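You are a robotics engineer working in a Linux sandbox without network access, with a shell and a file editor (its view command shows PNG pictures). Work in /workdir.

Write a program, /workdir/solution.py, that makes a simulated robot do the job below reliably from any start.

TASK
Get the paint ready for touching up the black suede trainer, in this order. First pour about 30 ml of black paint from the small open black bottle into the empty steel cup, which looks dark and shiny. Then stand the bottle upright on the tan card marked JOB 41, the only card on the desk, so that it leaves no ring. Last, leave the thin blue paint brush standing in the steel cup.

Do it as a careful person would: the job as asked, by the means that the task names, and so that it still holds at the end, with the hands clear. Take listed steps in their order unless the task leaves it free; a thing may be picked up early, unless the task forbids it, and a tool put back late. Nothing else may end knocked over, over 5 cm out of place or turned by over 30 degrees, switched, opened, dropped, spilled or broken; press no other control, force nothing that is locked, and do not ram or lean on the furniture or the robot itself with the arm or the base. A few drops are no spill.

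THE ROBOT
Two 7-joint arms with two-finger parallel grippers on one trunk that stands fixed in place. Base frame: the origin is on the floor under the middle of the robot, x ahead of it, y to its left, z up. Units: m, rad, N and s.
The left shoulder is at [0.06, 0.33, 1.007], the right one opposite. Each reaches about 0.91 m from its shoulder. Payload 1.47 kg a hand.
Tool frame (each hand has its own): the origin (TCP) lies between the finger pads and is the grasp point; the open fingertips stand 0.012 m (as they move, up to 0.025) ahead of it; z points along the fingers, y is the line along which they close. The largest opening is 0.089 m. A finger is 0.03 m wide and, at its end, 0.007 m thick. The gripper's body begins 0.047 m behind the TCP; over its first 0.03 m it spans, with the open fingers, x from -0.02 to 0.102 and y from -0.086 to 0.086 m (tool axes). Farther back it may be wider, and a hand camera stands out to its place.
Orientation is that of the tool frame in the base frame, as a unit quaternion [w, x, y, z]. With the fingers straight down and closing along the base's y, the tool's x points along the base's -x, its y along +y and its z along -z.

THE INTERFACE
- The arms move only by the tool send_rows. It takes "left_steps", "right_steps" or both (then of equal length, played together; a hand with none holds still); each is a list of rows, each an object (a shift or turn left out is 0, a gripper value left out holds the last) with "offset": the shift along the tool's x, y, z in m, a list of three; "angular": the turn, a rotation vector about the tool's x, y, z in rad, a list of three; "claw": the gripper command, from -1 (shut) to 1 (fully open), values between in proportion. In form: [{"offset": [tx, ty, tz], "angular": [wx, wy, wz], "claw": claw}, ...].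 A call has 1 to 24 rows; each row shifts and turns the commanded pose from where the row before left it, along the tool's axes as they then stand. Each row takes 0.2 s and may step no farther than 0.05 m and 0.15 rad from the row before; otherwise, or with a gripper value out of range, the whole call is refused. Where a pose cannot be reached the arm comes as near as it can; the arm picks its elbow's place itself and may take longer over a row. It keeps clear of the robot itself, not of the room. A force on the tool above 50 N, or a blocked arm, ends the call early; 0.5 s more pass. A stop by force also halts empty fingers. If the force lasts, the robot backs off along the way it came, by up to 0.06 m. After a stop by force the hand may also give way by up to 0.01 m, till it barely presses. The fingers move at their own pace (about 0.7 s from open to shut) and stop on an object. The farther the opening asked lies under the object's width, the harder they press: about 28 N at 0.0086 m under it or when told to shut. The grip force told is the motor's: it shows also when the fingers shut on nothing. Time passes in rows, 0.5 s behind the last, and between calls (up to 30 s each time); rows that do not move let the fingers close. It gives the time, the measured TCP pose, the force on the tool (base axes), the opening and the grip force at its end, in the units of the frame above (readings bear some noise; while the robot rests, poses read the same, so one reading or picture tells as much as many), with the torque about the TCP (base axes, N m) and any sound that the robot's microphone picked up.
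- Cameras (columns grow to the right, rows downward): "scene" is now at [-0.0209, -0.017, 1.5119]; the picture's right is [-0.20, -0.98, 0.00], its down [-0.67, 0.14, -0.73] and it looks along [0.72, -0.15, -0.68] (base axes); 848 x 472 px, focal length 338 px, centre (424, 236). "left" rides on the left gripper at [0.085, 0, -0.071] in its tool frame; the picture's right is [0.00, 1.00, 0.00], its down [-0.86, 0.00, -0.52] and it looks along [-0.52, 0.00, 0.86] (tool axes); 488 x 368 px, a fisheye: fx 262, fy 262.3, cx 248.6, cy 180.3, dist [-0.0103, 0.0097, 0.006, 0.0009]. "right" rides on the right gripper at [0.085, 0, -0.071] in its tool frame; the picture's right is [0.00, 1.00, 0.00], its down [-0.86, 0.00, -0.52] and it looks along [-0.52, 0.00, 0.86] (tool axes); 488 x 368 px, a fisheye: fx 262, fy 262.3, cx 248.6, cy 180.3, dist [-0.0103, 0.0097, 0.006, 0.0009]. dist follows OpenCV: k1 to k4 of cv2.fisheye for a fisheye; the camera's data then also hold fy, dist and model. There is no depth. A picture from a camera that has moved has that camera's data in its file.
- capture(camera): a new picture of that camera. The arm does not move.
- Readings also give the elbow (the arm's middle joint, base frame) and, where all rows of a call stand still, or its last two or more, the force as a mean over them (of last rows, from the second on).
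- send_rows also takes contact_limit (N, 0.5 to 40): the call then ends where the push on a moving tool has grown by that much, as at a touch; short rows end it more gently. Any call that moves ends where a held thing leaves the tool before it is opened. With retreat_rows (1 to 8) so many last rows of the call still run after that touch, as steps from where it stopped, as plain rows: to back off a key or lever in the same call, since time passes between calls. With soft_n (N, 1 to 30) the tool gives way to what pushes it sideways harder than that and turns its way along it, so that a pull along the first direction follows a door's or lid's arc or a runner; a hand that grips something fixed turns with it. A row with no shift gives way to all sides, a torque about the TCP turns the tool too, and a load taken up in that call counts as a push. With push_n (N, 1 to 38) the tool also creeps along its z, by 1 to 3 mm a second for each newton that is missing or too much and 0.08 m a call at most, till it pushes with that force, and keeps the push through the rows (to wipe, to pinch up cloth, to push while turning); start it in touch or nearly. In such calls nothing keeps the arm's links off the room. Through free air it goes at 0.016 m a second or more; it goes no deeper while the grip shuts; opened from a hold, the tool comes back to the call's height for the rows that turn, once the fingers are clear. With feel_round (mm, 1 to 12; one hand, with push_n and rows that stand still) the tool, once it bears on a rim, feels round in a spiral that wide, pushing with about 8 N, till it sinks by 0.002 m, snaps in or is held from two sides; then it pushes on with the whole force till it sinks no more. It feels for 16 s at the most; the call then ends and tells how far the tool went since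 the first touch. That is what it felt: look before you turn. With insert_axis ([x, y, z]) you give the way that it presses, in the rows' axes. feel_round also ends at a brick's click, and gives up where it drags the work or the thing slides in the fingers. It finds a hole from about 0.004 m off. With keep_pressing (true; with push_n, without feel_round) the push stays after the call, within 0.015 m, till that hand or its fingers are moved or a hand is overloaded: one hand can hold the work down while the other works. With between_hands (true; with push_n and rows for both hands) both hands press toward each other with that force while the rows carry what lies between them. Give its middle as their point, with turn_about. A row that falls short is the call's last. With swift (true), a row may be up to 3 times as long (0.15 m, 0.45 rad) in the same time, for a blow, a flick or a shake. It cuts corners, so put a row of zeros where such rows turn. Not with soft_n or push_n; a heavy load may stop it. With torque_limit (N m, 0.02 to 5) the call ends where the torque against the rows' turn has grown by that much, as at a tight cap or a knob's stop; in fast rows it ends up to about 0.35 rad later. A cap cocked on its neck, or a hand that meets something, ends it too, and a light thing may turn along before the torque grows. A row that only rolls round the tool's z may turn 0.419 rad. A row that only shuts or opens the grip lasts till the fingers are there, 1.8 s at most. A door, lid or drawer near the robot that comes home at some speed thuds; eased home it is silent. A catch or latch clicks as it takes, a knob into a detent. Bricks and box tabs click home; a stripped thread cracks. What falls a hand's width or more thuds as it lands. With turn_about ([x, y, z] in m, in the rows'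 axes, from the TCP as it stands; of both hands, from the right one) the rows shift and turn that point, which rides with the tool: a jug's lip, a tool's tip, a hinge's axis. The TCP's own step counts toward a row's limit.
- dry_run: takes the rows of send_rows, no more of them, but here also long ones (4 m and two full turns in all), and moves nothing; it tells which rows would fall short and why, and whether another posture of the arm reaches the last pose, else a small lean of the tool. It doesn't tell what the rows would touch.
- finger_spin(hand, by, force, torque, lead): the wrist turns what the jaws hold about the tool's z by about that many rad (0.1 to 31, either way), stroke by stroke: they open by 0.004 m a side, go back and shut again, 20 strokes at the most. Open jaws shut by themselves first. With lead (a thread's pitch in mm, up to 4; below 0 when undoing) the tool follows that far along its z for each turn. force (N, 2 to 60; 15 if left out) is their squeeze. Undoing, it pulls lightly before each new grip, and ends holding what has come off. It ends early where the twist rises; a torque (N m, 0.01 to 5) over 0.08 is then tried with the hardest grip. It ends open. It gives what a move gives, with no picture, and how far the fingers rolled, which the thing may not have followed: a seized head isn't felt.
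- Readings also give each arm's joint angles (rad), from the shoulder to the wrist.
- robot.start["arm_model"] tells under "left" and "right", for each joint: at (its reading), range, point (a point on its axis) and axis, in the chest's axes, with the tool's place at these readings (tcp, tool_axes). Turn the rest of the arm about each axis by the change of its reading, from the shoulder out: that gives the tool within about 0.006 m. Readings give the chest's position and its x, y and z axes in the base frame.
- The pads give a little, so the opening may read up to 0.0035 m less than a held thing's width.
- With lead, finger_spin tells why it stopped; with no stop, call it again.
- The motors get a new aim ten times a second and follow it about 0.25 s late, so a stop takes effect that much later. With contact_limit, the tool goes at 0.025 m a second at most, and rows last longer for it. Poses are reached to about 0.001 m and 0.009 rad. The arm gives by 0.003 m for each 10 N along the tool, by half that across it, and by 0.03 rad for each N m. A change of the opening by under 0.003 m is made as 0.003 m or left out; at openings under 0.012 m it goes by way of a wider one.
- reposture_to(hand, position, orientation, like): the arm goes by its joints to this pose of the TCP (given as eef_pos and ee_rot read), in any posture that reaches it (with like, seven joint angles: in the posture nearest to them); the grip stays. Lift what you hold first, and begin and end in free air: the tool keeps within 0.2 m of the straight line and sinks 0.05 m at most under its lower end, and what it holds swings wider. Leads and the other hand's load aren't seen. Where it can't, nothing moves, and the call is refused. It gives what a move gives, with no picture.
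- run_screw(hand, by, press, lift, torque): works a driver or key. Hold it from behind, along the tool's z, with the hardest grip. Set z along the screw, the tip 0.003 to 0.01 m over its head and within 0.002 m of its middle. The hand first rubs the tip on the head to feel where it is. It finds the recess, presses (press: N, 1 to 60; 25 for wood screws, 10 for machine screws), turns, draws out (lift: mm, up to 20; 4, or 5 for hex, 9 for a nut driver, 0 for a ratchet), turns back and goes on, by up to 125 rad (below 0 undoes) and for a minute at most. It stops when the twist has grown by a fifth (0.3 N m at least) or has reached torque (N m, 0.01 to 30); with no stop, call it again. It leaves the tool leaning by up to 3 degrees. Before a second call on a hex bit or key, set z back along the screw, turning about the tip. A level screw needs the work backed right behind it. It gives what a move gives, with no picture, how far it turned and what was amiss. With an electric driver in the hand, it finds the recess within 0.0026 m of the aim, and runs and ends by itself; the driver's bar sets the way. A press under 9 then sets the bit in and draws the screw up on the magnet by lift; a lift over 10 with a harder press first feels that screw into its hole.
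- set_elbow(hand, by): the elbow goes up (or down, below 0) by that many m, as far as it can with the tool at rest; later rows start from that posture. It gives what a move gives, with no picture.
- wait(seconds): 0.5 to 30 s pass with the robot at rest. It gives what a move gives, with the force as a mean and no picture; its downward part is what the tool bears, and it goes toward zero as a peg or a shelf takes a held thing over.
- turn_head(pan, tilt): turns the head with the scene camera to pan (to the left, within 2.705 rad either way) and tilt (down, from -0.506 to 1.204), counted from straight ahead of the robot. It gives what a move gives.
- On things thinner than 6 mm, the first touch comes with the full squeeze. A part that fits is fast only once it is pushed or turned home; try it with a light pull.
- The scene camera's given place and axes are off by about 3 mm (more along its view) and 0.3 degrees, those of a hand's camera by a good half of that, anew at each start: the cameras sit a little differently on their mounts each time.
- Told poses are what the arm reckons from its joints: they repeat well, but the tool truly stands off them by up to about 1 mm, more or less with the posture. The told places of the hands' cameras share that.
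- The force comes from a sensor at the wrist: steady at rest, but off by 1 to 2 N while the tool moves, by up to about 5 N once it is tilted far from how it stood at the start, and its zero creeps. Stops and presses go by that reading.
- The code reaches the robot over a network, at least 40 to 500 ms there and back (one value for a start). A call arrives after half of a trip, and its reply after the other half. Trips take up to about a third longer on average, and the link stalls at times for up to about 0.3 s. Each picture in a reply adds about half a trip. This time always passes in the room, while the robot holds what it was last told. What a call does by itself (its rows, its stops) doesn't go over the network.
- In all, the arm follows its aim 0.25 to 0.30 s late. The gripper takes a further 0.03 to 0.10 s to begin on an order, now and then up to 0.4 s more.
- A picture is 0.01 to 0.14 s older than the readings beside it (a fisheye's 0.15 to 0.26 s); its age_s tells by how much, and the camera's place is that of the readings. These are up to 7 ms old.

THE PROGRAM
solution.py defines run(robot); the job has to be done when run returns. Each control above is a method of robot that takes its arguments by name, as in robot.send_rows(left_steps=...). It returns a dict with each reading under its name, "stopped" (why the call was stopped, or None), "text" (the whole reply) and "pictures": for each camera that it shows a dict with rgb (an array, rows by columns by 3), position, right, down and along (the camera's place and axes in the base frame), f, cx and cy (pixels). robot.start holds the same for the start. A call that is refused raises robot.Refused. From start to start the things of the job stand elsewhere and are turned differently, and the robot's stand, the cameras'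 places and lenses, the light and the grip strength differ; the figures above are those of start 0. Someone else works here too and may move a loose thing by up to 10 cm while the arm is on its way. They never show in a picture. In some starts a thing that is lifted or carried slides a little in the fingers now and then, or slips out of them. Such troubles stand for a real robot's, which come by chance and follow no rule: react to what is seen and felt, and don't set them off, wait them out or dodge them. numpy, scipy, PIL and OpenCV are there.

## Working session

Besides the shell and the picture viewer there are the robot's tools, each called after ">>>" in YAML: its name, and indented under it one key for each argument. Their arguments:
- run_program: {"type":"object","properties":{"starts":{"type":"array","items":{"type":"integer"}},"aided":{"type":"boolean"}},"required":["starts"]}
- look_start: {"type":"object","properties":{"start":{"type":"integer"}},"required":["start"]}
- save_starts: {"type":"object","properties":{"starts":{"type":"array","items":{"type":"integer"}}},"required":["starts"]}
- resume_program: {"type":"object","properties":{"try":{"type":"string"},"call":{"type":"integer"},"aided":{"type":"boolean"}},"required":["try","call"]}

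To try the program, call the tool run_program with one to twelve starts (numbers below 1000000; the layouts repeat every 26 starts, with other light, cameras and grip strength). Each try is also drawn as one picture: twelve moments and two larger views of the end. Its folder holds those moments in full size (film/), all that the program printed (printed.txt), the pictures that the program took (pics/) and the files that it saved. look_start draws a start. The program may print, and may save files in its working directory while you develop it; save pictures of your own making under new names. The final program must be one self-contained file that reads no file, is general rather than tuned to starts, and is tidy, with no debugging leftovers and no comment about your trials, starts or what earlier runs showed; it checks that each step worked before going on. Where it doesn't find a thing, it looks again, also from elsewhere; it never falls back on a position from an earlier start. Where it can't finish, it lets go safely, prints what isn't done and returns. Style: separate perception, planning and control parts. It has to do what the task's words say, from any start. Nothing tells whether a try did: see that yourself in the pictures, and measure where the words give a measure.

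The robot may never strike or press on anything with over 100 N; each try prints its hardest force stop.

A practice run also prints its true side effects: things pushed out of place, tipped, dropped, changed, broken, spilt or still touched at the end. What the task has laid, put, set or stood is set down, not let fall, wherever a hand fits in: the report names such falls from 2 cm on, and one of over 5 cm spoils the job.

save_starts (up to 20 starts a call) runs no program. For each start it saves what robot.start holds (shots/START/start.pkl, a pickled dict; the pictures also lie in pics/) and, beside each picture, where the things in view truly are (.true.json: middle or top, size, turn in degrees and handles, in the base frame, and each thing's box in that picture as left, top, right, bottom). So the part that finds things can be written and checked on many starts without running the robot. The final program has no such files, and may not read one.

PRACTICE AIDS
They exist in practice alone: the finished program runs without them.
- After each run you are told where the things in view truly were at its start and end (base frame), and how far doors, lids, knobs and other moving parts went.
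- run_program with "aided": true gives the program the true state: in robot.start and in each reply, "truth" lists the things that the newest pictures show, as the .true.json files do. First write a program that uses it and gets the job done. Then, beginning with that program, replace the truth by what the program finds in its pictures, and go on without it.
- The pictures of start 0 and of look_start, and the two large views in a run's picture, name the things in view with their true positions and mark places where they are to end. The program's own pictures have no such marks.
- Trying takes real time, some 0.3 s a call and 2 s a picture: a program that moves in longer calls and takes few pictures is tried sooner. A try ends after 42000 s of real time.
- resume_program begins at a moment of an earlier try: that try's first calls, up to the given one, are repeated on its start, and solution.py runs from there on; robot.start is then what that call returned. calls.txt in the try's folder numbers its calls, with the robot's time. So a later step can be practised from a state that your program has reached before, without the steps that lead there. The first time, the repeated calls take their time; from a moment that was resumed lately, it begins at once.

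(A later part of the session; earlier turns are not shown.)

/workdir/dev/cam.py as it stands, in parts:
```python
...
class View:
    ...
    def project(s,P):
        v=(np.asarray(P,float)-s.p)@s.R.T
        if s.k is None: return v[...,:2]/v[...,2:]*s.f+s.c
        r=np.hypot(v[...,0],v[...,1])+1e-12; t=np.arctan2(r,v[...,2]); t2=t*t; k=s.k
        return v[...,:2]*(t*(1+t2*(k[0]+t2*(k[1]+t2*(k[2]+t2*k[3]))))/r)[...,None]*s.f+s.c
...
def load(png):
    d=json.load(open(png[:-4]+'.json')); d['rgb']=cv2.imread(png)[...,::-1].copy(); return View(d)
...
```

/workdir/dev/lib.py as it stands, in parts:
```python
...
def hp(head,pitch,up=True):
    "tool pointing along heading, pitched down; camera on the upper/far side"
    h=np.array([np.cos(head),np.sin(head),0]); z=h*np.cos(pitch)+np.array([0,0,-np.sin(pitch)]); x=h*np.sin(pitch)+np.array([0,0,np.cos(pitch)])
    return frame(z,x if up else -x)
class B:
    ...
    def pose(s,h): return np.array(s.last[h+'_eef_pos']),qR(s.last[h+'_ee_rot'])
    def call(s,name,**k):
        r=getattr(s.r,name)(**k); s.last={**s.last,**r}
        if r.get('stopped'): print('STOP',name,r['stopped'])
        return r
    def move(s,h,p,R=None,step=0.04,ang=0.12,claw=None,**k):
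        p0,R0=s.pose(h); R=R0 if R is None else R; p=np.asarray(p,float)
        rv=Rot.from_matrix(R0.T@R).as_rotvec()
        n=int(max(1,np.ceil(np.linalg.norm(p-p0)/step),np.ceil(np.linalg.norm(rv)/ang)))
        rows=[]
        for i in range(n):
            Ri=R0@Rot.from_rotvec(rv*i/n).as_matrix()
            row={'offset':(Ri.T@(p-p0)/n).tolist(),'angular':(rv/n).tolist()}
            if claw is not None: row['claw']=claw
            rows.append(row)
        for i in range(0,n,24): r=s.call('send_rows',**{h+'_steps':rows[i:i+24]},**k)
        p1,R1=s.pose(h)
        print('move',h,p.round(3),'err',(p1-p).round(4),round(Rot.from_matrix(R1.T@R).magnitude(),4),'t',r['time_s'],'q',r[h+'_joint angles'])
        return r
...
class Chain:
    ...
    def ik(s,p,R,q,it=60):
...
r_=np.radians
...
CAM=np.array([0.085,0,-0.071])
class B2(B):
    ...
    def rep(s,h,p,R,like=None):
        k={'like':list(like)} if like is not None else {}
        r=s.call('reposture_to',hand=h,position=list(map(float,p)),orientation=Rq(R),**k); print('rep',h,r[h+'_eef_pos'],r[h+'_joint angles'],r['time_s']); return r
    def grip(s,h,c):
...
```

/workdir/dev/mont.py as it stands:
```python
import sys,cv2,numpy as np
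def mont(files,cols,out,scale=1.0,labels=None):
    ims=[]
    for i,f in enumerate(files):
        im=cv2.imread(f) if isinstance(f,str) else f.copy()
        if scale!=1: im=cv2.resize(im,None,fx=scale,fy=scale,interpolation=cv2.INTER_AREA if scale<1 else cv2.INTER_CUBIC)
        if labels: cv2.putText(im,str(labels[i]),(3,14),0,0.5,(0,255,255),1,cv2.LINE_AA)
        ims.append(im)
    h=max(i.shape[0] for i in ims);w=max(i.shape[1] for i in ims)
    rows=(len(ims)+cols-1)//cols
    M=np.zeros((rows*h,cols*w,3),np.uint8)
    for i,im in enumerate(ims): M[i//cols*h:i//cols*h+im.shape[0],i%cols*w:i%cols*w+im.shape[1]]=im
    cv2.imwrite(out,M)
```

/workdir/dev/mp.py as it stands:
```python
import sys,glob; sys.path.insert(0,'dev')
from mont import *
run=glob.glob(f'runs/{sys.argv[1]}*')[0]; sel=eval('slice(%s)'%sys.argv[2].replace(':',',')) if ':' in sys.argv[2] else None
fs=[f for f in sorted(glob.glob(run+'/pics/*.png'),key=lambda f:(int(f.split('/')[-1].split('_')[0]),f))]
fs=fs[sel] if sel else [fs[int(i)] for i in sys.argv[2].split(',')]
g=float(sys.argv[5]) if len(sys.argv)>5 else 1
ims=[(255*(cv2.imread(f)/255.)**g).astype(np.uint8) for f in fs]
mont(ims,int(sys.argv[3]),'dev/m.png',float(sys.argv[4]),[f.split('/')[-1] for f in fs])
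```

View /workdir/dev/m.png

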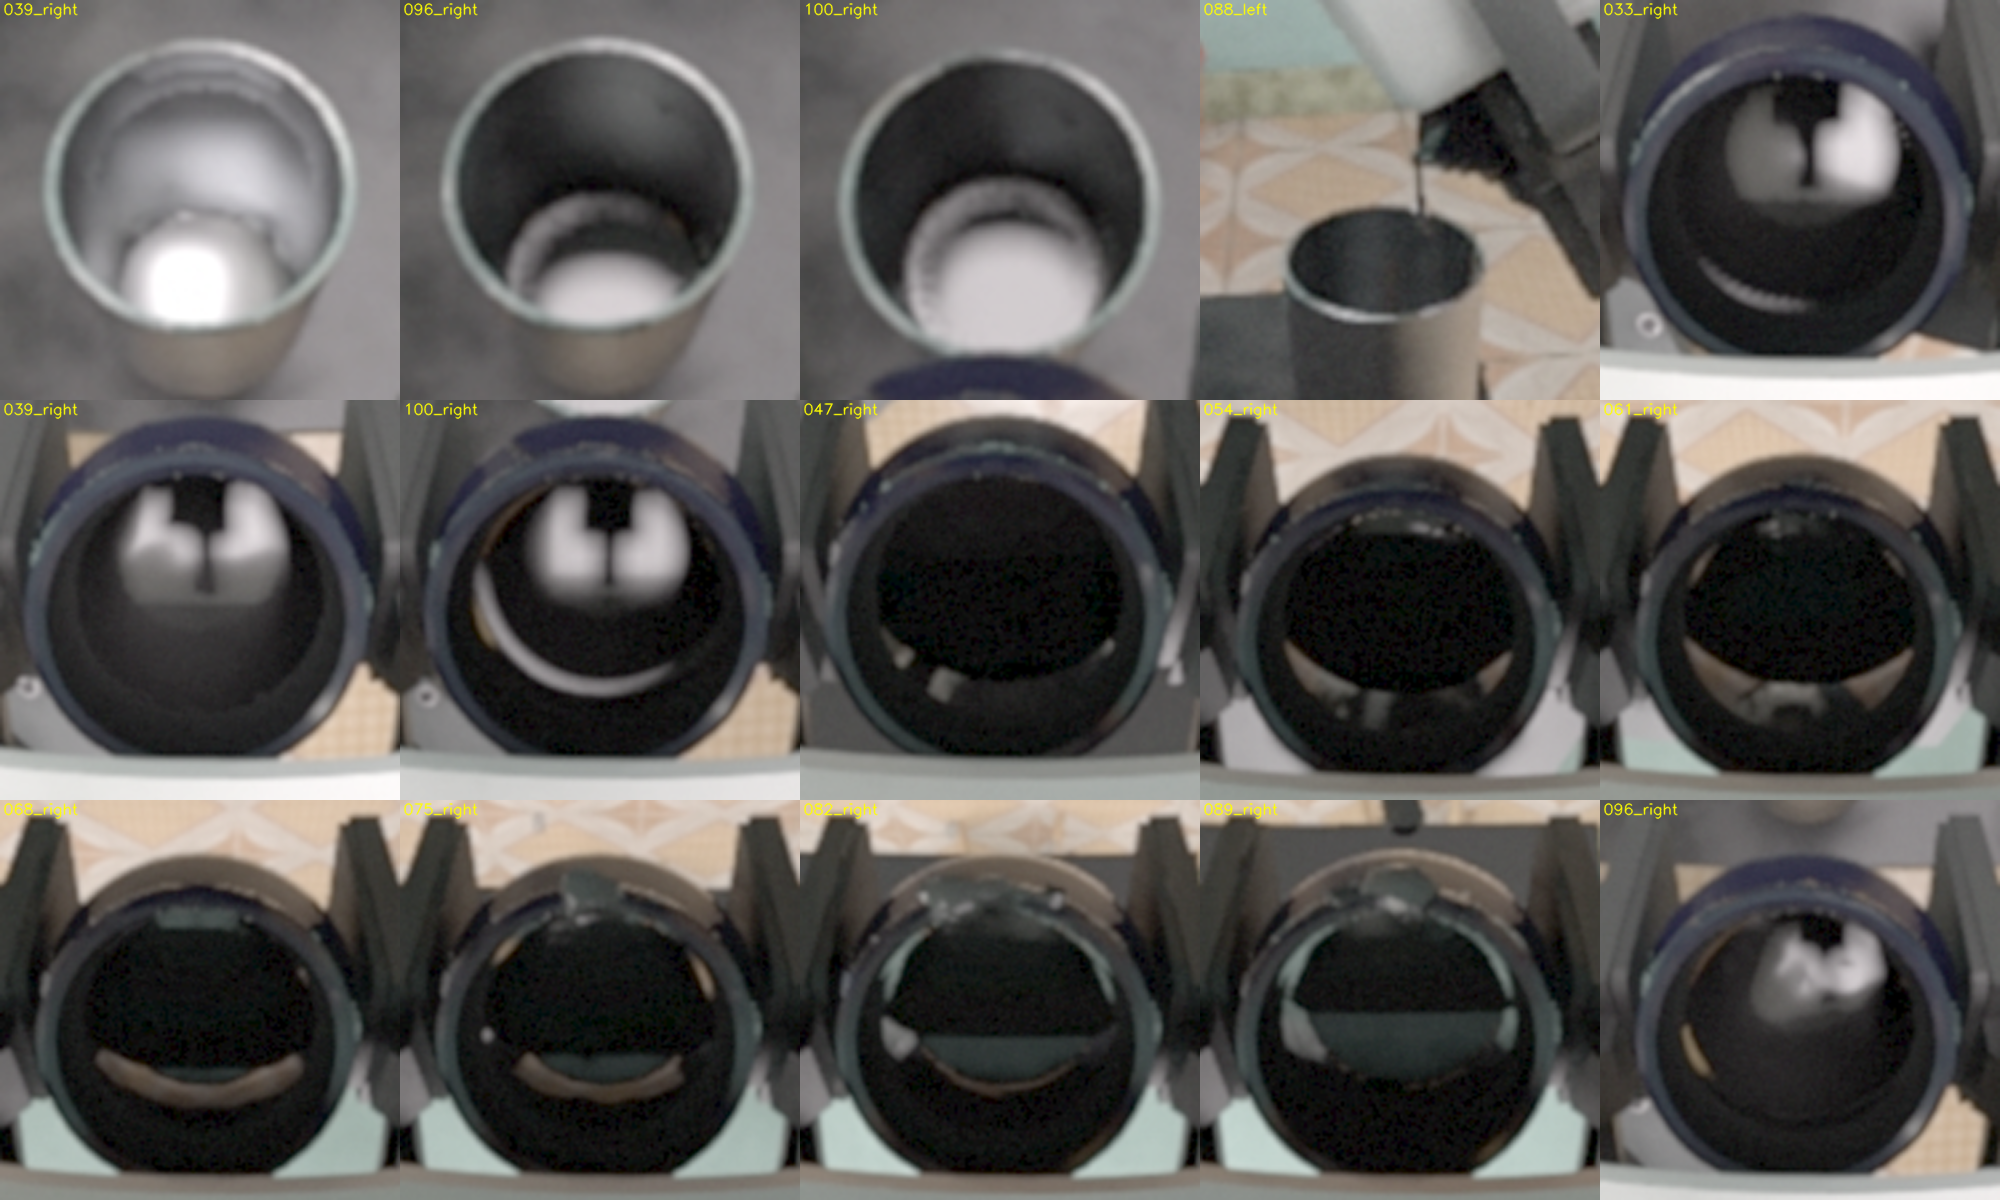

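```bash
cd /workdir; cat dev/lib.py > solution.py; cat >> solution.py <<'E'
def run(robot):
    b=B2(robot); T=b.T
    C={h:Chain(robot.start['arm_model'][h],np.array(robot.start['chest position'])) for h in ['left','right']}
    def go(h,eye,head,pitch=59,rep=False):
        c=C[h]; R=hp(head,r_(pitch)); p=np.array(eye)-R@CAM
        if rep:
            v=p-c.pt[0]; q0=np.array([np.arctan2(v[1],v[0])*c.ax[0][2],0,0,1.8,0,0.8,0]); q,e=c.ik(p[None],R[None],q0); b.rep(h,p,R,q[0])
        else: b.move(h,p,R,step=0.05,ang=0.15)
        b.call('capture',camera=h)
    for i,(x,y,pit) in enumerate([(0.40,0.50,50),(0.40,0.17,50),(0.57,0.15,55),(0.74,0.15,55),(0.74,0.48,55),(0.57,0.50,55)]):
        go('left',[x,y,1.19],0,pit,i==0); go('right',[x,-y,1.19],0,pit,i==0)
    def head(h,p): v=np.array(p)-C[h].pt[0]; return np.arctan2(v[1],v[0])
    bot=np.array(T['black paint bottle']['centre']); cup=np.array(T['steel cup']['centre']); br=np.array(T['paint brush']['centre']); card=np.array(T['job board']['centre'])
    for h,p,Z in [('left',bot,[(-0.04,0.07,1.05),(-0.04,-0.07,1.05),(-0.03,0,0.97),(0,0,0.90)]),('right',cup,[(-0.04,0.07,1.05),(-0.04,-0.07,1.05),(-0.03,0,0.97),(0,0,0.94)])]:
        a=head(h,p); u=np.array([np.cos(a),np.sin(a),0]); v=np.array([-u[1],u[0],0])
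        for d,s,z in Z: go(h,np.r_[p[:2],z]+d*u+s*v,a,52)
    b.move('left',b.pose('left')[0]+[-0.05,0,0.25])
    for s in (0.07,-0.07): go('left',np.r_[br[:2],0.99]+[-0.03,s,0],0,55)
    pickle.dump(T,open('truth.pkl','wb'))
    print('\n'*3000)
E
sed -i "s/print('move'/if 0: print('move'/" solution.py
```

```text
(no output)
```

>>> run_program:
  starts: [1,4,6,13,15,23]
  aided: true

```text
start 1: the program ran to its end; ended at 49 s after 45 calls; force stops 0; side effects: none; picture: runs/007_start1/film.png
truly, at the start (base frame, m): black paint bottle middle [0.8, 0.37, 0.737], turned -45.0 degrees; steel cup middle [0.388, -0.273, 0.746], turned 48.0 degrees; job board middle [0.689, -0.104, 0.701], turned 117.0 degrees; paint brush middle [0.689, 0.183, 0.712], turned 86.0 degrees
truly, at the end (base frame, m): black paint bottle middle [0.8, 0.37, 0.737], turned -45.0 degrees; steel cup middle [0.388, -0.273, 0.746], turned 48.0 degrees; job board middle [0.689, -0.104, 0.701], turned 117.0 degrees; paint brush middle [0.689, 0.183, 0.712], turned 86.0 degrees; suede trainer middle [0.562, 0.04, 0.756], turned 80.0 degrees; ticket button middle [0.779, -0.004, 0.801], slid to -0.0 (shut 0.0, open 0.002); phone middle [0.699, 0.198, 0.704], turned -44.0 degrees; empty sachet middle [0.743, 0.157, 0.701], its own corners [[0.716, 0.151, 0.7], [0.738, 0.13, 0.7], [0.769, 0.163, 0.7], [0.747, 0.184, 0.7]], 100% lying open; ticket printer middle [0.781, 0.037, 0.751], turned -45.0 degrees; padlock key middle [0.764, 0.225, 0.713], turned to -0.0 degrees (shut 0.0, open 90.0); padlock key ring middle [0.752, 0.238, 0.712], turned to -3.8 degrees (shut -120.0, open 120.0); padlock middle [0.798, 0.188, 0.711], turned -48.0 degrees; black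 paint cap middle [0.71, 0.301, 0.709], turned -30.0 degrees; key ring middle [0.777, 0.261, 0.703], turned to -1.2 degrees (shut -20.0, open 150.0); shackle leg middle [0.839, 0.171, 0.711], slid to 0.012 (shut 0.0, open 0.012); motorbike key middle [0.745, 0.307, 0.705], turned 125.0 degrees
truly, parts that move: ticket button slides from 0 (shut) to 2 (open) mm: -0 at the start, -0 to -0 on the way, -0 at the end; padlock key turns from 0 (shut) to 90 (open) degrees: -0 at the start, -0 to -0 on the way, -0 at the end; brass key turns from -100 (shut) to 100 (open) degrees: -0 at the start, -0 to -0 on the way, -0 at the end; drawer key turns from -100 (shut) to 100 (open) degrees: 0 at the start, 0 to 0 on the way, 0 at the end; find button slides from 0 (shut) to 1 (open) mm: -0 at the start, -0 to -0 on the way, -0 at the end; unlock button slides from 0 (shut) to 1 (open) mm: -0 at the start, -0 to -0 on the way, -0 at the end; lock button slides from 0 (shut) to 1 (open) mm: -0 at the start, -0 to -0 on the way, -0 at the end; key ring turns from -20 (shut) to 150 (open) degrees: -1.2 at the start, -1.2 to -1.2 on the way, -1.2 at the end

start 4: the program ran to its end; ended at 60 s after 45 calls; force stops 0; side effects: none; picture: runs/007_start4/film.png
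truly, at the start (base frame, m): black paint bottle middle [0.6, 0.344, 0.737], turned -69.0 degrees; steel cup middle [0.557, -0.474, 0.746], turned 33.0 degrees; job board middle [0.889, -0.256, 0.701], turned 135.0 degrees; paint brush middle [0.558, 0.067, 0.712], turned 131.0 degrees; black paint cap middle [0.49, 0.165, 0.709], turned 15.0 degrees; phone middle [0.554, 0.085, 0.704], turned 1.0 degrees; padlock key middle [0.582, 0.149, 0.713], turned to -0.0 degrees (shut 0.0, open 90.0); motorbike key middle [0.51, 0.193, 0.705], turned 170.0 degrees; suede trainer middle [0.569, -0.125, 0.756], turned 125.0 degrees; brass key middle [0.565, 0.209, 0.706], turned to -0.0 degrees (shut -100.0, open 100.0); key remote middle [0.526, 0.238, 0.707], turned 46.0 degrees; empty sachet middle [0.615, 0.086, 0.701], its own corners [[0.6, 0.063, 0.7], [0.63, 0.064, 0.7], [0.629, 0.109, 0.7], [0.599, 0.108, 0.7]], 100% lying open; padlock middle [0.632, 0.147, 0.711], turned -3.0 degrees; sauce cap middle [0.697, 0.336, 0.902], turned -78.0 degrees; key bunch middle [0.569, 0.225, 0.703], turned 0.0 degrees; drawer key middle [0.568, 0.222, 0.701], turned to 0.0 degrees (shut -100.0, open 100.0)
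truly, at the end (base frame, m): black paint bottle middle [0.6, 0.344, 0.737], turned -69.0 degrees; steel cup middle [0.557, -0.474, 0.746], turned 33.0 degrees; job board middle [0.889, -0.256, 0.701], turned 135.0 degrees; paint brush middle [0.558, 0.067, 0.712], turned 131.0 degrees; phone middle [0.554, 0.085, 0.704], turned 1.0 degrees; suede trainer middle [0.569, -0.125, 0.756], turned 125.0 degrees; empty sachet middle [0.615, 0.086, 0.701], its own corners [[0.6, 0.063, 0.7], [0.63, 0.064, 0.7], [0.629, 0.109, 0.7], [0.599, 0.108, 0.7]], 100% lying open; padlock key ring middle [0.564, 0.15, 0.712], turned to -3.8 degrees (shut -120.0, open 120.0); padlock key middle [0.582, 0.149, 0.713], turned to -0.0 degrees (shut 0.0, open 90.0); black paint cap middle [0.49, 0.165, 0.709], turned 15.0 degrees; padlock middle [0.632, 0.147, 0.711], turned -3.0 degrees; motorbike key middle [0.51, 0.193, 0.705], turned 170.0 degrees; ticket button middle [0.754, -0.002, 0.801], slid to -0.0 (shut 0.0, open 0.002); key ring middle [0.565, 0.184, 0.703], turned to -1.2 degrees (shut -20.0, open 150.0); ticket printer middle [0.726, 0.028, 0.751], turned 0.0 degrees; brass key middle [0.565, 0.209, 0.706], turned to -0.0 degrees (shut -100.0, open 100.0)
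truly, parts that move: padlock key turns from 0 (shut) to 90 (open) degrees: -0 at the start, -0 to -0 on the way, -0 at the end; brass key turns from -100 (shut) to 100 (open) degrees: -0 at the start, -0 to -0 on the way, -0 at the end; drawer key turns from -100 (shut) to 100 (open) degrees: 0 at the start, 0 to 0 on the way, 0 at the end; ticket button slides from 0 (shut) to 2 (open) mm: -0 at the start, -0 to -0 on the way, -0 at the end; padlock shackle turns from 0 (shut) to -180 (open) degrees: -183.6 at the start, -183.6 to -183.6 on the way, -183.6 at the end; key ring turns from -20 (shut) to 150 (open) degrees: -1.2 at the start, -1.2 to -1.2 on the way, -1.2 at the end; padlock key ring turns from -120 (shut) to 120 (open) degrees: -3.8 at the start, -3.8 to -3.8 on the way, -3.8 at the end; lock button slides from 0 (shut) to 1 (open) mm: -0 at the start, -0 to -0 on the way, -0 at the end

start 6: the program ran to its end; ended at 57 s after 45 calls; force stops 0; side effects: none; picture: runs/007_start6/film.png
truly, at the start (base frame, m): black paint bottle middle [0.504, 0.378, 0.737], turned 0.0 degrees; steel cup middle [0.551, -0.327, 0.746], turned -157.0 degrees; job board middle [0.874, -0.053, 0.701], turned -54.0 degrees; paint brush middle [0.558, 0.167, 0.712], turned 131.0 degrees; black paint cap middle [0.49, 0.265, 0.709], turned 15.0 degrees; phone middle [0.554, 0.185, 0.704], turned 1.0 degrees; motorbike key middle [0.51, 0.293, 0.705], turned 170.0 degrees; padlock key middle [0.582, 0.249, 0.713], turned to -0.0 degrees (shut 0.0, open 90.0); key remote middle [0.526, 0.338, 0.707], turned 46.0 degrees; brass key middle [0.565, 0.309, 0.706], turned to -0.0 degrees (shut -100.0, open 100.0); suede trainer middle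 [0.569, -0.025, 0.756], turned 125.0 degrees; sauce cap middle [0.697, 0.436, 0.902], turned -78.0 degrees; empty sachet middle [0.615, 0.186, 0.701], its own corners [[0.6, 0.163, 0.7], [0.63, 0.164, 0.7], [0.629, 0.209, 0.7], [0.599, 0.208, 0.7]], 100% lying open; padlock middle [0.632, 0.247, 0.711], turned -3.0 degrees; key bunch middle [0.569, 0.325, 0.703], turned 0.0 degrees; stud box lid middle [0.595, 0.36, 0.728], turned 1.0 degrees
truly, at the end (base frame, m): black paint bottle middle [0.504, 0.378, 0.737], turned 0.0 degrees; steel cup middle [0.575, -0.232, 0.746], turned -171.0 degrees; job board middle [0.874, -0.053, 0.701], turned -54.0 degrees; paint brush middle [0.558, 0.167, 0.712], turned 131.0 degrees; phone middle [0.554, 0.185, 0.704], turned 1.0 degrees; suede trainer middle [0.569, -0.025, 0.756], turned 125.0 degrees; empty sachet middle [0.615, 0.186, 0.701], its own corners [[0.6, 0.163, 0.7], [0.63, 0.164, 0.7], [0.629, 0.209, 0.7], [0.599, 0.208, 0.7]], 100% lying open; padlock key ring middle [0.564, 0.25, 0.712], turned to -3.8 degrees (shut -120.0, open 120.0); padlock key middle [0.582, 0.249, 0.713], turned to -0.0 degrees (shut 0.0, open 90.0); black paint cap middle [0.49, 0.265, 0.709], turned 15.0 degrees; padlock middle [0.632, 0.247, 0.711], turned -3.0 degrees; motorbike key middle [0.51, 0.293, 0.705], turned 170.0 degrees; ticket button middle [0.754, 0.098, 0.801], slid to -0.0 (shut 0.0, open 0.002); key ring middle [0.565, 0.284, 0.703], turned to -1.2 degrees (shut -20.0, open 150.0); ticket printer middle [0.726, 0.128, 0.751], turned 0.0 degrees; brass key middle [0.565, 0.309, 0.706], turned to -0.0 degrees (shut -100.0, open 100.0)
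truly, parts that move: padlock key turns from 0 (shut) to 90 (open) degrees: -0 at the start, -0 to -0 on the way, -0 at the end; brass key turns from -100 (shut) to 100 (open) degrees: -0 at the start, -0 to -0 on the way, -0 at the end; drawer key turns from -100 (shut) to 100 (open) degrees: 0 at the start, 0 to 0 on the way, 0 at the end; ticket button slides from 0 (shut) to 2 (open) mm: -0 at the start, -0 to -0 on the way, -0 at the end; pack lid turns from 0 (shut) to 140 (open) degrees: -0 at the start, -0 to -0 on the way, -0 at the end; padlock shackle turns from 0 (shut) to -180 (open) degrees: -183.6 at the start, -183.6 to -183.6 on the way, -183.6 at the end; padlock key ring turns from -120 (shut) to 120 (open) degrees: -3.8 at the start, -3.8 to -3.8 on the way, -3.8 at the end; unlock button slides from 0 (shut) to 1 (open) mm: -0 at the start, -0 to -0 on the way, -0 at the end

start 13: the program ran to its end; ended at 52 s after 45 calls; force stops 0; side effects: none; picture: runs/007_start13/film.png
truly, at the start (base frame, m): black paint bottle middle [0.871, 0.441, 0.737], turned -45.0 degrees; steel cup middle [0.455, -0.21, 0.746], turned -31.0 degrees; job board middle [0.851, -0.249, 0.701], turned 170.0 degrees; paint brush middle [0.76, 0.253, 0.712], turned 86.0 degrees
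truly, at the end (base frame, m): black paint bottle middle [0.871, 0.441, 0.737], turned -45.0 degrees; steel cup middle [0.455, -0.21, 0.746], turned -31.0 degrees; job board middle [0.851, -0.249, 0.701], turned 170.0 degrees; paint brush middle [0.76, 0.253, 0.712], turned 86.0 degrees; suede trainer middle [0.632, 0.11, 0.756], turned 80.0 degrees; ticket button middle [0.85, 0.066, 0.801], slid to -0.0 (shut 0.0, open 0.002); phone middle [0.77, 0.269, 0.704], turned -44.0 degrees; empty sachet middle [0.814, 0.227, 0.701], its own corners [[0.787, 0.221, 0.7], [0.809, 0.201, 0.7], [0.84, 0.234, 0.7], [0.818, 0.254, 0.7]], 100% lying open; ticket printer middle [0.851, 0.107, 0.751], turned -45.0 degrees; padlock key middle [0.835, 0.295, 0.713], turned to -0.0 degrees (shut 0.0, open 90.0); padlock key ring middle [0.823, 0.309, 0.712], turned to -3.8 degrees (shut -120.0, open 120.0); padlock middle [0.868, 0.258, 0.711], turned -48.0 degrees; black paint cap middle [0.781, 0.372, 0.709], turned -30.0 degrees; key ring middle [0.848, 0.332, 0.703], turned to -1.2 degrees (shut -20.0, open 150.0); shackle leg middle [0.91, 0.242, 0.711], slid to 0.012 (shut 0.0, open 0.012); motorbike key middle [0.815, 0.377, 0.705], turned 125.0 degrees
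truly, parts that move: ticket button slides from 0 (shut) to 2 (open) mm: -0 at the start, -0 to -0 on the way, -0 at the end; padlock key turns from 0 (shut) to 90 (open) degrees: -0 at the start, -0 to -0 on the way, -0 at the end; brass key turns from -100 (shut) to 100 (open) degrees: -0 at the start, -0 to -0 on the way, -0 at the end; drawer key turns from -100 (shut) to 100 (open) degrees: 0 at the start, 0 to 0 on the way, 0 at the end; find button slides from 0 (shut) to 1 (open) mm: -0 at the start, -0 to -0 on the way, -0 at the end; unlock button slides from 0 (shut) to 1 (open) mm: -0 at the start, -0 to -0 on the way, -0 at the end; lock button slides from 0 (shut) to 1 (open) mm: -0 at the start, -0 to -0 on the way, -0 at the end; key ring turns from -20 (shut) to 150 (open) degrees: -1.2 at the start, -1.2 to -1.2 on the way, -1.2 at the end

start 15: the program ran to its end; ended at 60 s after 45 calls; force stops 0; side effects: none; picture: runs/007_start15/film.png
truly, at the start (base frame, m): black paint bottle middle [0.618, 0.344, 0.737], turned -117.0 degrees; steel cup middle [0.665, -0.359, 0.746], turned 99.0 degrees; job board middle [0.878, -0.137, 0.701], turned -100.0 degrees; paint brush middle [0.558, 0.067, 0.712], turned 131.0 degrees; sauce cap middle [0.697, 0.336, 0.902], turned -78.0 degrees; black paint cap middle [0.49, 0.165, 0.709], turned 15.0 degrees; padlock key middle [0.582, 0.149, 0.713], turned to -0.0 degrees (shut 0.0, open 90.0); phone middle [0.554, 0.085, 0.704], turned 1.0 degrees; motorbike key middle [0.51, 0.193, 0.705], turned 170.0 degrees; padlock middle [0.632, 0.147, 0.711], turned -3.0 degrees; unlock button middle [0.532, 0.242, 0.714], slid to -0.0 (shut 0.0, open 0.001); brass key middle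 [0.565, 0.209, 0.706], turned to -0.0 degrees (shut -100.0, open 100.0); empty sachet middle [0.615, 0.086, 0.701], its own corners [[0.6, 0.063, 0.7], [0.63, 0.064, 0.7], [0.629, 0.109, 0.7], [0.599, 0.108, 0.7]], 100% lying open; key remote middle [0.526, 0.238, 0.707], turned 46.0 degrees; stud box lid middle [0.595, 0.26, 0.728], turned 1.0 degrees; suede trainer middle [0.569, -0.125, 0.756], turned 125.0 degrees
truly, at the end (base frame, m): black paint bottle middle [0.618, 0.344, 0.737], turned -117.0 degrees; steel cup middle [0.665, -0.359, 0.746], turned 99.0 degrees; job board middle [0.878, -0.137, 0.701], turned -100.0 degrees; paint brush middle [0.558, 0.067, 0.712], turned 131.0 degrees; phone middle [0.554, 0.085, 0.704], turned 1.0 degrees; phone side button middle [0.594, 0.048, 0.704], slid to -0.0 (shut 0.0, open 0.001); suede trainer middle [0.569, -0.125, 0.756], turned 125.0 degrees; empty sachet middle [0.615, 0.086, 0.701], its own corners [[0.6, 0.063, 0.7], [0.63, 0.064, 0.7], [0.629, 0.109, 0.7], [0.599, 0.108, 0.7]], 100% lying open; padlock key ring middle [0.564, 0.15, 0.712], turned to -3.8 degrees (shut -120.0, open 120.0); padlock key middle [0.582, 0.149, 0.713], turned to -0.0 degrees (shut 0.0, open 90.0); black paint cap middle [0.49, 0.165, 0.709], turned 15.0 degrees; padlock middle [0.632, 0.147, 0.711], turned -3.0 degrees; motorbike key middle [0.51, 0.193, 0.705], turned 170.0 degrees; ticket button middle [0.754, -0.002, 0.801], slid to -0.0 (shut 0.0, open 0.002); key ring middle [0.565, 0.184, 0.703], turned to -1.2 degrees (shut -20.0, open 150.0); ticket printer middle [0.726, 0.028, 0.751], turned 0.0 degrees
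truly, parts that move: padlock key turns from 0 (shut) to 90 (open) degrees: -0 at the start, -0 to -0 on the way, -0 at the end; unlock button slides from 0 (shut) to 1 (open) mm: -0 at the start, -0 to -0 on the way, -0 at the end; brass key turns from -100 (shut) to 100 (open) degrees: -0 at the start, -0 to -0 on the way, -0 at the end; drawer key turns from -100 (shut) to 100 (open) degrees: 0 at the start, 0 to 0 on the way, 0 at the end; ticket button slides from 0 (shut) to 2 (open) mm: -0 at the start, -0 to -0 on the way, -0 at the end; padlock shackle turns from 0 (shut) to -180 (open) degrees: -183.6 at the start, -183.6 to -183.6 on the way, -183.6 at the end; key ring turns from -20 (shut) to 150 (open) degrees: -1.2 at the start, -1.2 to -1.2 on the way, -1.2 at the end; padlock key ring turns from -120 (shut) to 120 (open) degrees: -3.8 at the start, -3.8 to -3.8 on the way, -3.8 at the end

start 23: the program ran to its end; ended at 47 s after 45 calls; force stops 0; side effects: none; picture: runs/007_start23/film.png
truly, at the start (base frame, m): black paint bottle middle [0.878, 0.38, 0.737], turned -56.0 degrees; steel cup middle [0.274, -0.153, 0.746], turned -38.0 degrees; job board middle [0.711, -0.202, 0.701], turned -179.0 degrees; paint brush middle [0.689, 0.183, 0.712], turned 86.0 degrees
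truly, at the end (base frame, m): black paint bottle middle [0.878, 0.38, 0.737], turned -56.0 degrees; steel cup middle [0.274, -0.153, 0.746], turned -38.0 degrees; job board middle [0.711, -0.202, 0.701], turned -179.0 degrees; paint brush middle [0.689, 0.183, 0.712], turned 86.0 degrees; suede trainer middle [0.562, 0.039, 0.756], turned 80.0 degrees; ticket button middle [0.779, -0.004, 0.801], slid to -0.0 (shut 0.0, open 0.002); phone middle [0.699, 0.198, 0.704], turned -44.0 degrees; empty sachet middle [0.743, 0.157, 0.701], its own corners [[0.717, 0.15, 0.7], [0.738, 0.13, 0.7], [0.769, 0.163, 0.7], [0.747, 0.183, 0.7]], 100% lying open; ticket printer middle [0.781, 0.037, 0.751], turned -45.0 degrees; padlock key middle [0.764, 0.225, 0.713], turned to -0.0 degrees (shut 0.0, open 90.0); padlock key ring middle [0.752, 0.238, 0.712], turned to -3.8 degrees (shut -120.0, open 120.0); padlock middle [0.798, 0.187, 0.711], turned -48.0 degrees; black paint cap middle [0.71, 0.301, 0.709], turned -30.0 degrees; key ring middle [0.777, 0.261, 0.703], turned to -1.2 degrees (shut -20.0, open 150.0); shackle leg middle [0.839, 0.171, 0.711], slid to 0.012 (shut 0.0, open 0.012); motorbike key middle [0.745, 0.307, 0.705], turned 125.0 degrees
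truly, parts that move: ticket button slides from 0 (shut) to 2 (open) mm: -0 at the start, -0 to -0 on the way, -0 at the end; padlock key turns from 0 (shut) to 90 (open) degrees: -0 at the start, -0 to -0 on the way, -0 at the end; brass key turns from -100 (shut) to 100 (open) degrees: -0 at the start, -0 to -0 on the way, -0 at the end; drawer key turns from -100 (shut) to 100 (open) degrees: 0 at the start, 0 to 0 on the way, 0 at the end; key ring turns from -20 (shut) to 150 (open) degrees: -1.2 at the start, -1.2 to -1.2 on the way, -1.2 at the end; lock button slides from 0 (shut) to 1 (open) mm: -0 at the start, -0 to -0 on the way, -0 at the end; unlock button slides from 0 (shut) to 1 (open) mm: -0 at the start, -0 to -0 on the way, -0 at the end; find button slides from 0 (shut) to 1 (open) mm: -0 at the start, -0 to -0 on the way, -0 at the end
```

```bash
cd /workdir; grep -l STOP runs/007*/printed.txt; python3 dev/mp.py 007_start13 3:23 5 0.75 0.8
```

```text
(no output)
```

View /workdir/dev/m.png

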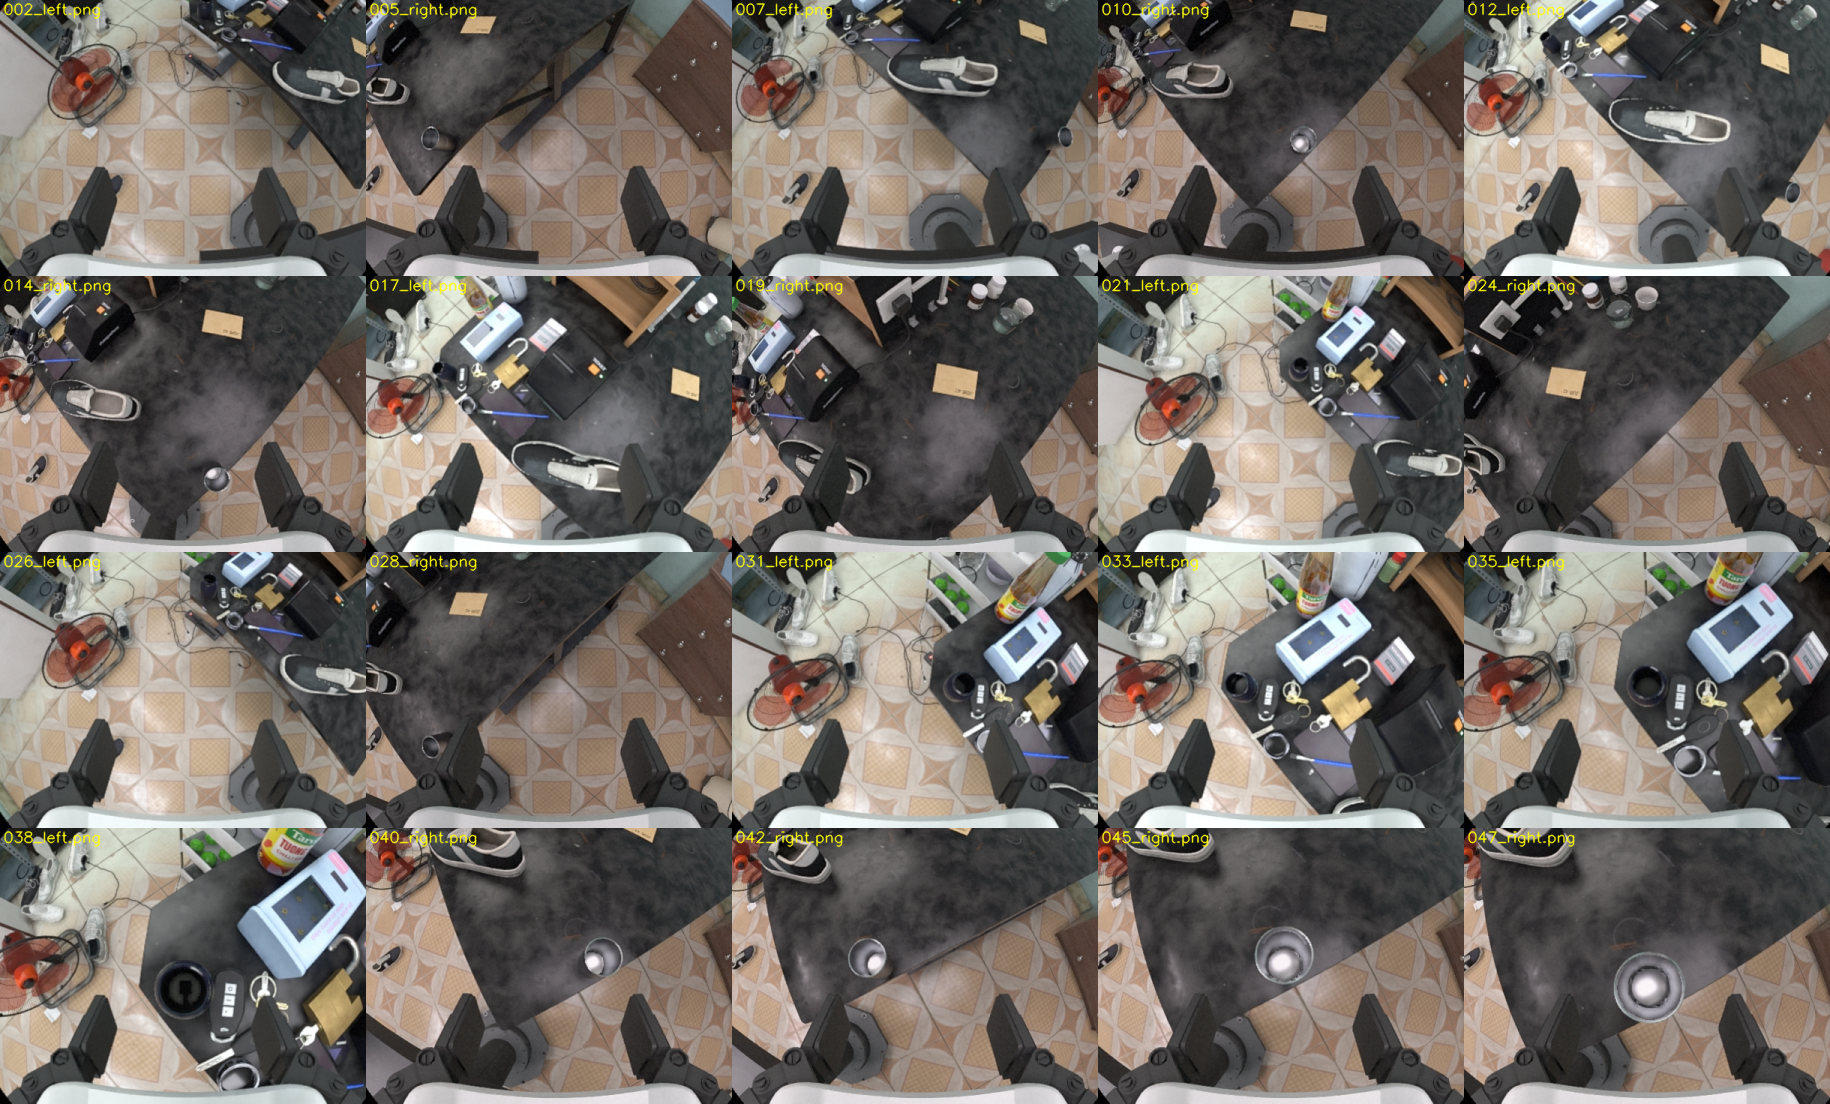

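```bash
cd /workdir; cat > dev/t4.py <<'E'
import sys,glob,time; sys.path.insert(0,'dev')
from cam import *; from mont import *
def views(run): return [load(f) for f in sorted(glob.glob(run+'/pics/*.png'))[3:]]
def ownmask():
    m=np.ones((368,488),np.uint8)
    cv2.fillPoly(m,[np.array([(0,368),(0,310),(85,275),(125,215),(165,215),(165,330),(325,330),(325,215),(365,215),(405,275),(488,310),(488,368)])],0)
    m[:4]=0;m[:,:4]=0;m[:,-4:]=0
    cv2.fillPoly(m,[np.array([(0,0),(30,0),(0,40)])],0);cv2.fillPoly(m,[np.array([(488,0),(468,0),(488,30)])],0)
    return m
RES=0.003; X=np.arange(0.15,1.15,RES); Y=np.arange(-0.7,0.7,RES)
def sweep(V,zs):
    M=ownmask(); G=[]
    for v in V:
        g=np.log(v.rgb.astype(np.float32).mean(2)+8); g=cv2.GaussianBlur(g,(0,0),0.8); G.append(np.dstack([g,M.astype(np.float32)]))
    S=[]
    XX,YY=np.meshgrid(X[::1],Y[::1],indexing='ij')
    for z in zs:
        P=np.dstack([XX,YY,np.full_like(XX,z)])[::4,::4]
        tot=0;n=0;sq=0; Ps=[];Ms=[]
        for v,g in zip(V,G):
            uv=v.project(P).astype(np.float32)
            uv=cv2.warpAffine(uv,np.float32([[.25,0,0],[0,.25,0]]),XX.shape[::-1],flags=cv2.INTER_LINEAR|cv2.WARP_INVERSE_MAP,borderMode=cv2.BORDER_REPLICATE)
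            w=cv2.remap(g,uv,None,cv2.INTER_LINEAR); a=w[...,0]; m=cv2.erode(w[...,1],np.ones((7,7)))>0.99
            a=a-cv2.GaussianBlur(a,(0,0),2.5); a=a/np.sqrt(cv2.GaussianBlur(a*a,(0,0),2.5)+0.012**2)*m
            tot=tot+a;sq=sq+a*a;n=n+m
        n=n.astype(np.float32)
        S.append(cv2.GaussianBlur((tot*tot-sq)/(n*(n-1)+4),(0,0),2.5))
    return np.array(S)
if __name__=='__main__':
  ims=[]
  for s in [15,13]:
    V=views(f'runs/007_start{s}')[:12]; t=time.time()
    zs=np.r_[0,np.arange(0.70,1.03,0.006)]; S=sweep(V,zs); print(time.time()-t)
    k=S.argmax(0); c=S.max(0)
    h=cv2.applyColorMap(np.clip((zs[k]-0.68)/0.3*255,0,255).astype(np.uint8),cv2.COLORMAP_TURBO); h[k==0]=(255,255,255)
    h[c<0.2]=0
    ims+=[h[::-1,::-1],cv2.applyColorMap(np.clip(c*255,0,255).astype(np.uint8),cv2.COLORMAP_TURBO)[::-1,::-1]]
  mont(ims,2,'dev/m.png',1.8)
E
python3 dev/t4.py
```

```text
2.51228928565979
2.529869556427002
```

View /workdir/dev/m.png

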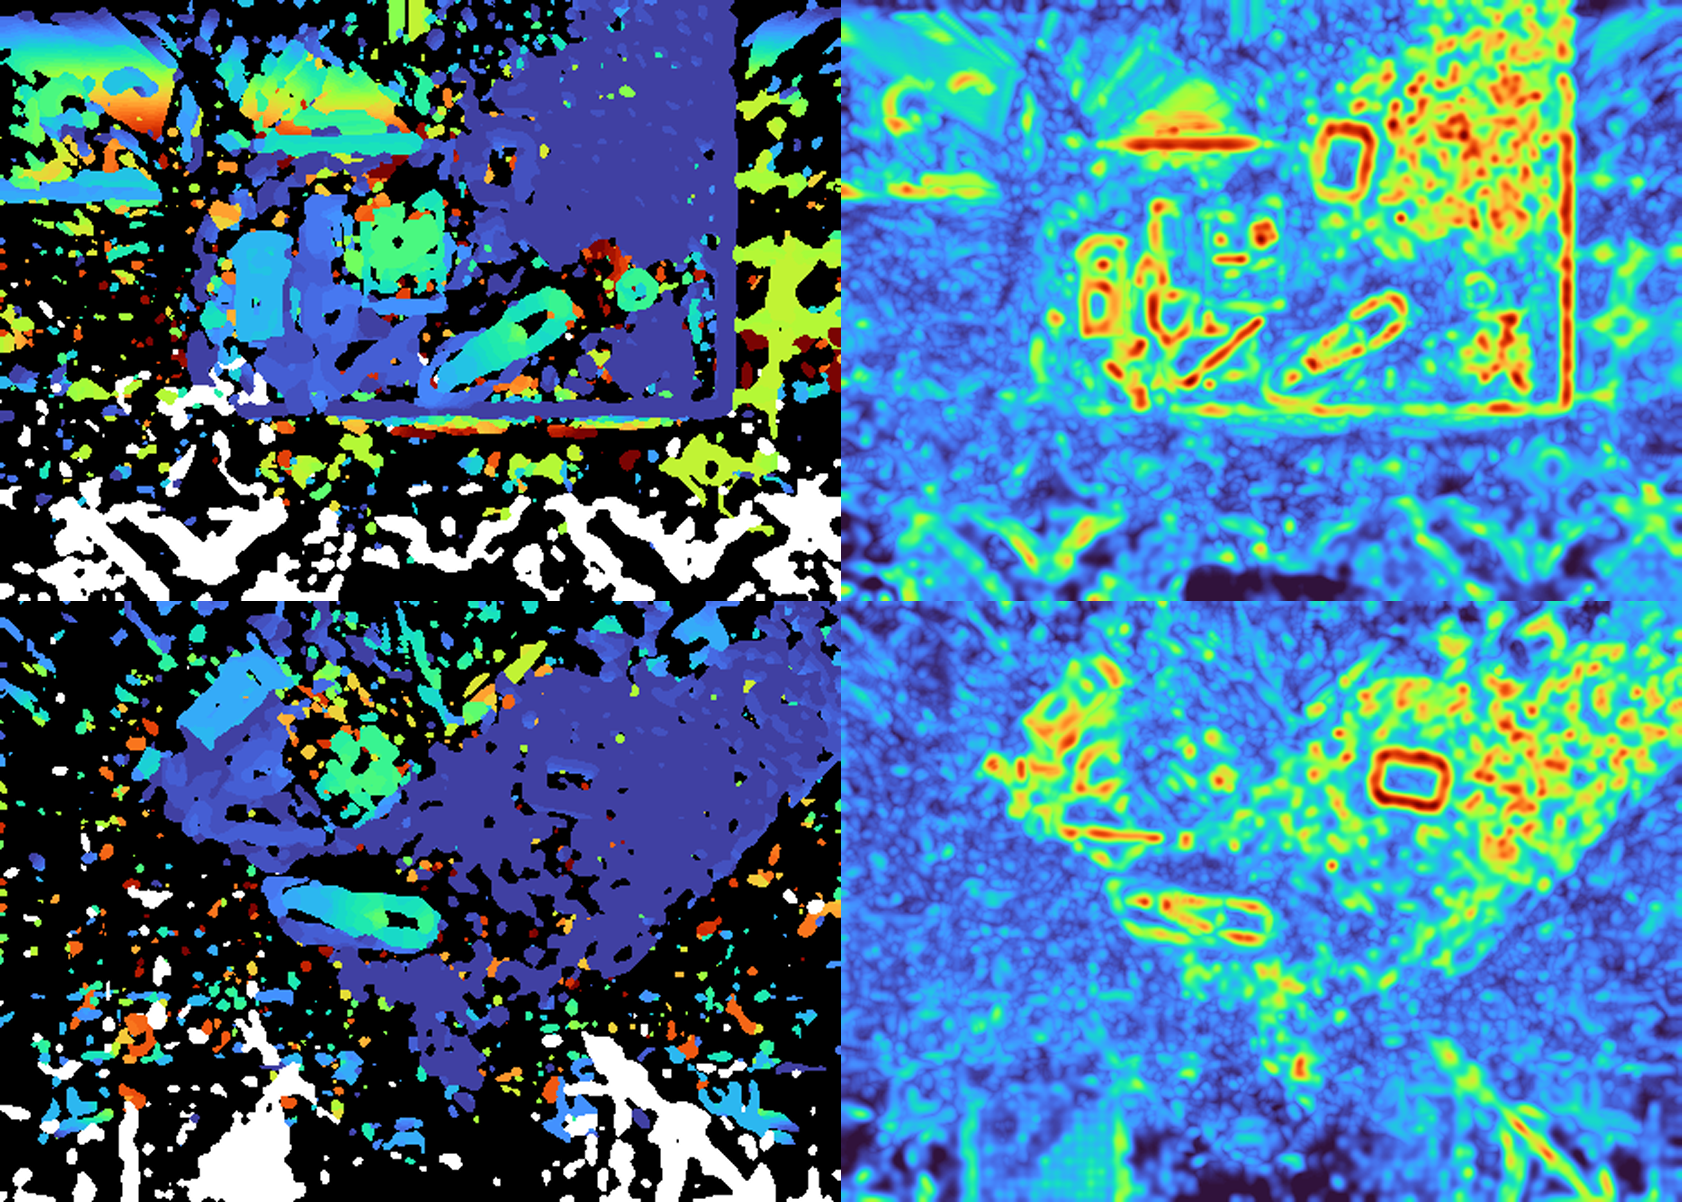

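```bash
cd /workdir; cat dev/lib.py > solution.py; cat >> solution.py <<'E'
def run(robot):
    b=B2(robot); T=b.T
    C={h:Chain(robot.start['arm_model'][h],np.array(robot.start['chest position'])) for h in ['left','right']}
    def go(h,eye,head,pitch=59,rep=False):
        c=C[h]; R=hp(head,r_(pitch)); p=np.array(eye)-R@CAM
        if rep:
            v=p-c.pt[0]; q0=np.array([np.arctan2(v[1],v[0])*c.ax[0][2],0,0,1.8,0,0.8,0]); q,e=c.ik(p[None],R[None],q0); b.rep(h,p,R,q[0])
        else: b.move(h,p,R,step=0.05,ang=0.15)
        b.call('capture',camera=h)
    for i in range(8):
        y=0.30 if i%2==0 else 0.20
        go('left',[0.50+0.04*i,y+0.05,1.18],0,42+1.5*i,i==0); go('right',[0.38+0.055*i,-y,1.18],0,48+i,i==0)
    pickle.dump(T,open('truth.pkl','wb'))
    b.call('turn_head',pan=2.0,tilt=-0.4)
    b.move('left',[0.5,0.5,1.3],hp(1.0,-0.3));b.move('right',[0.5,-0.5,1.3],hp(-1.0,-0.3))
E
sed -i "s/print('move'/if 0: print('move'/; s/print('rep'/0 and print('rep'/" solution.py
```

```text
(no output)
```

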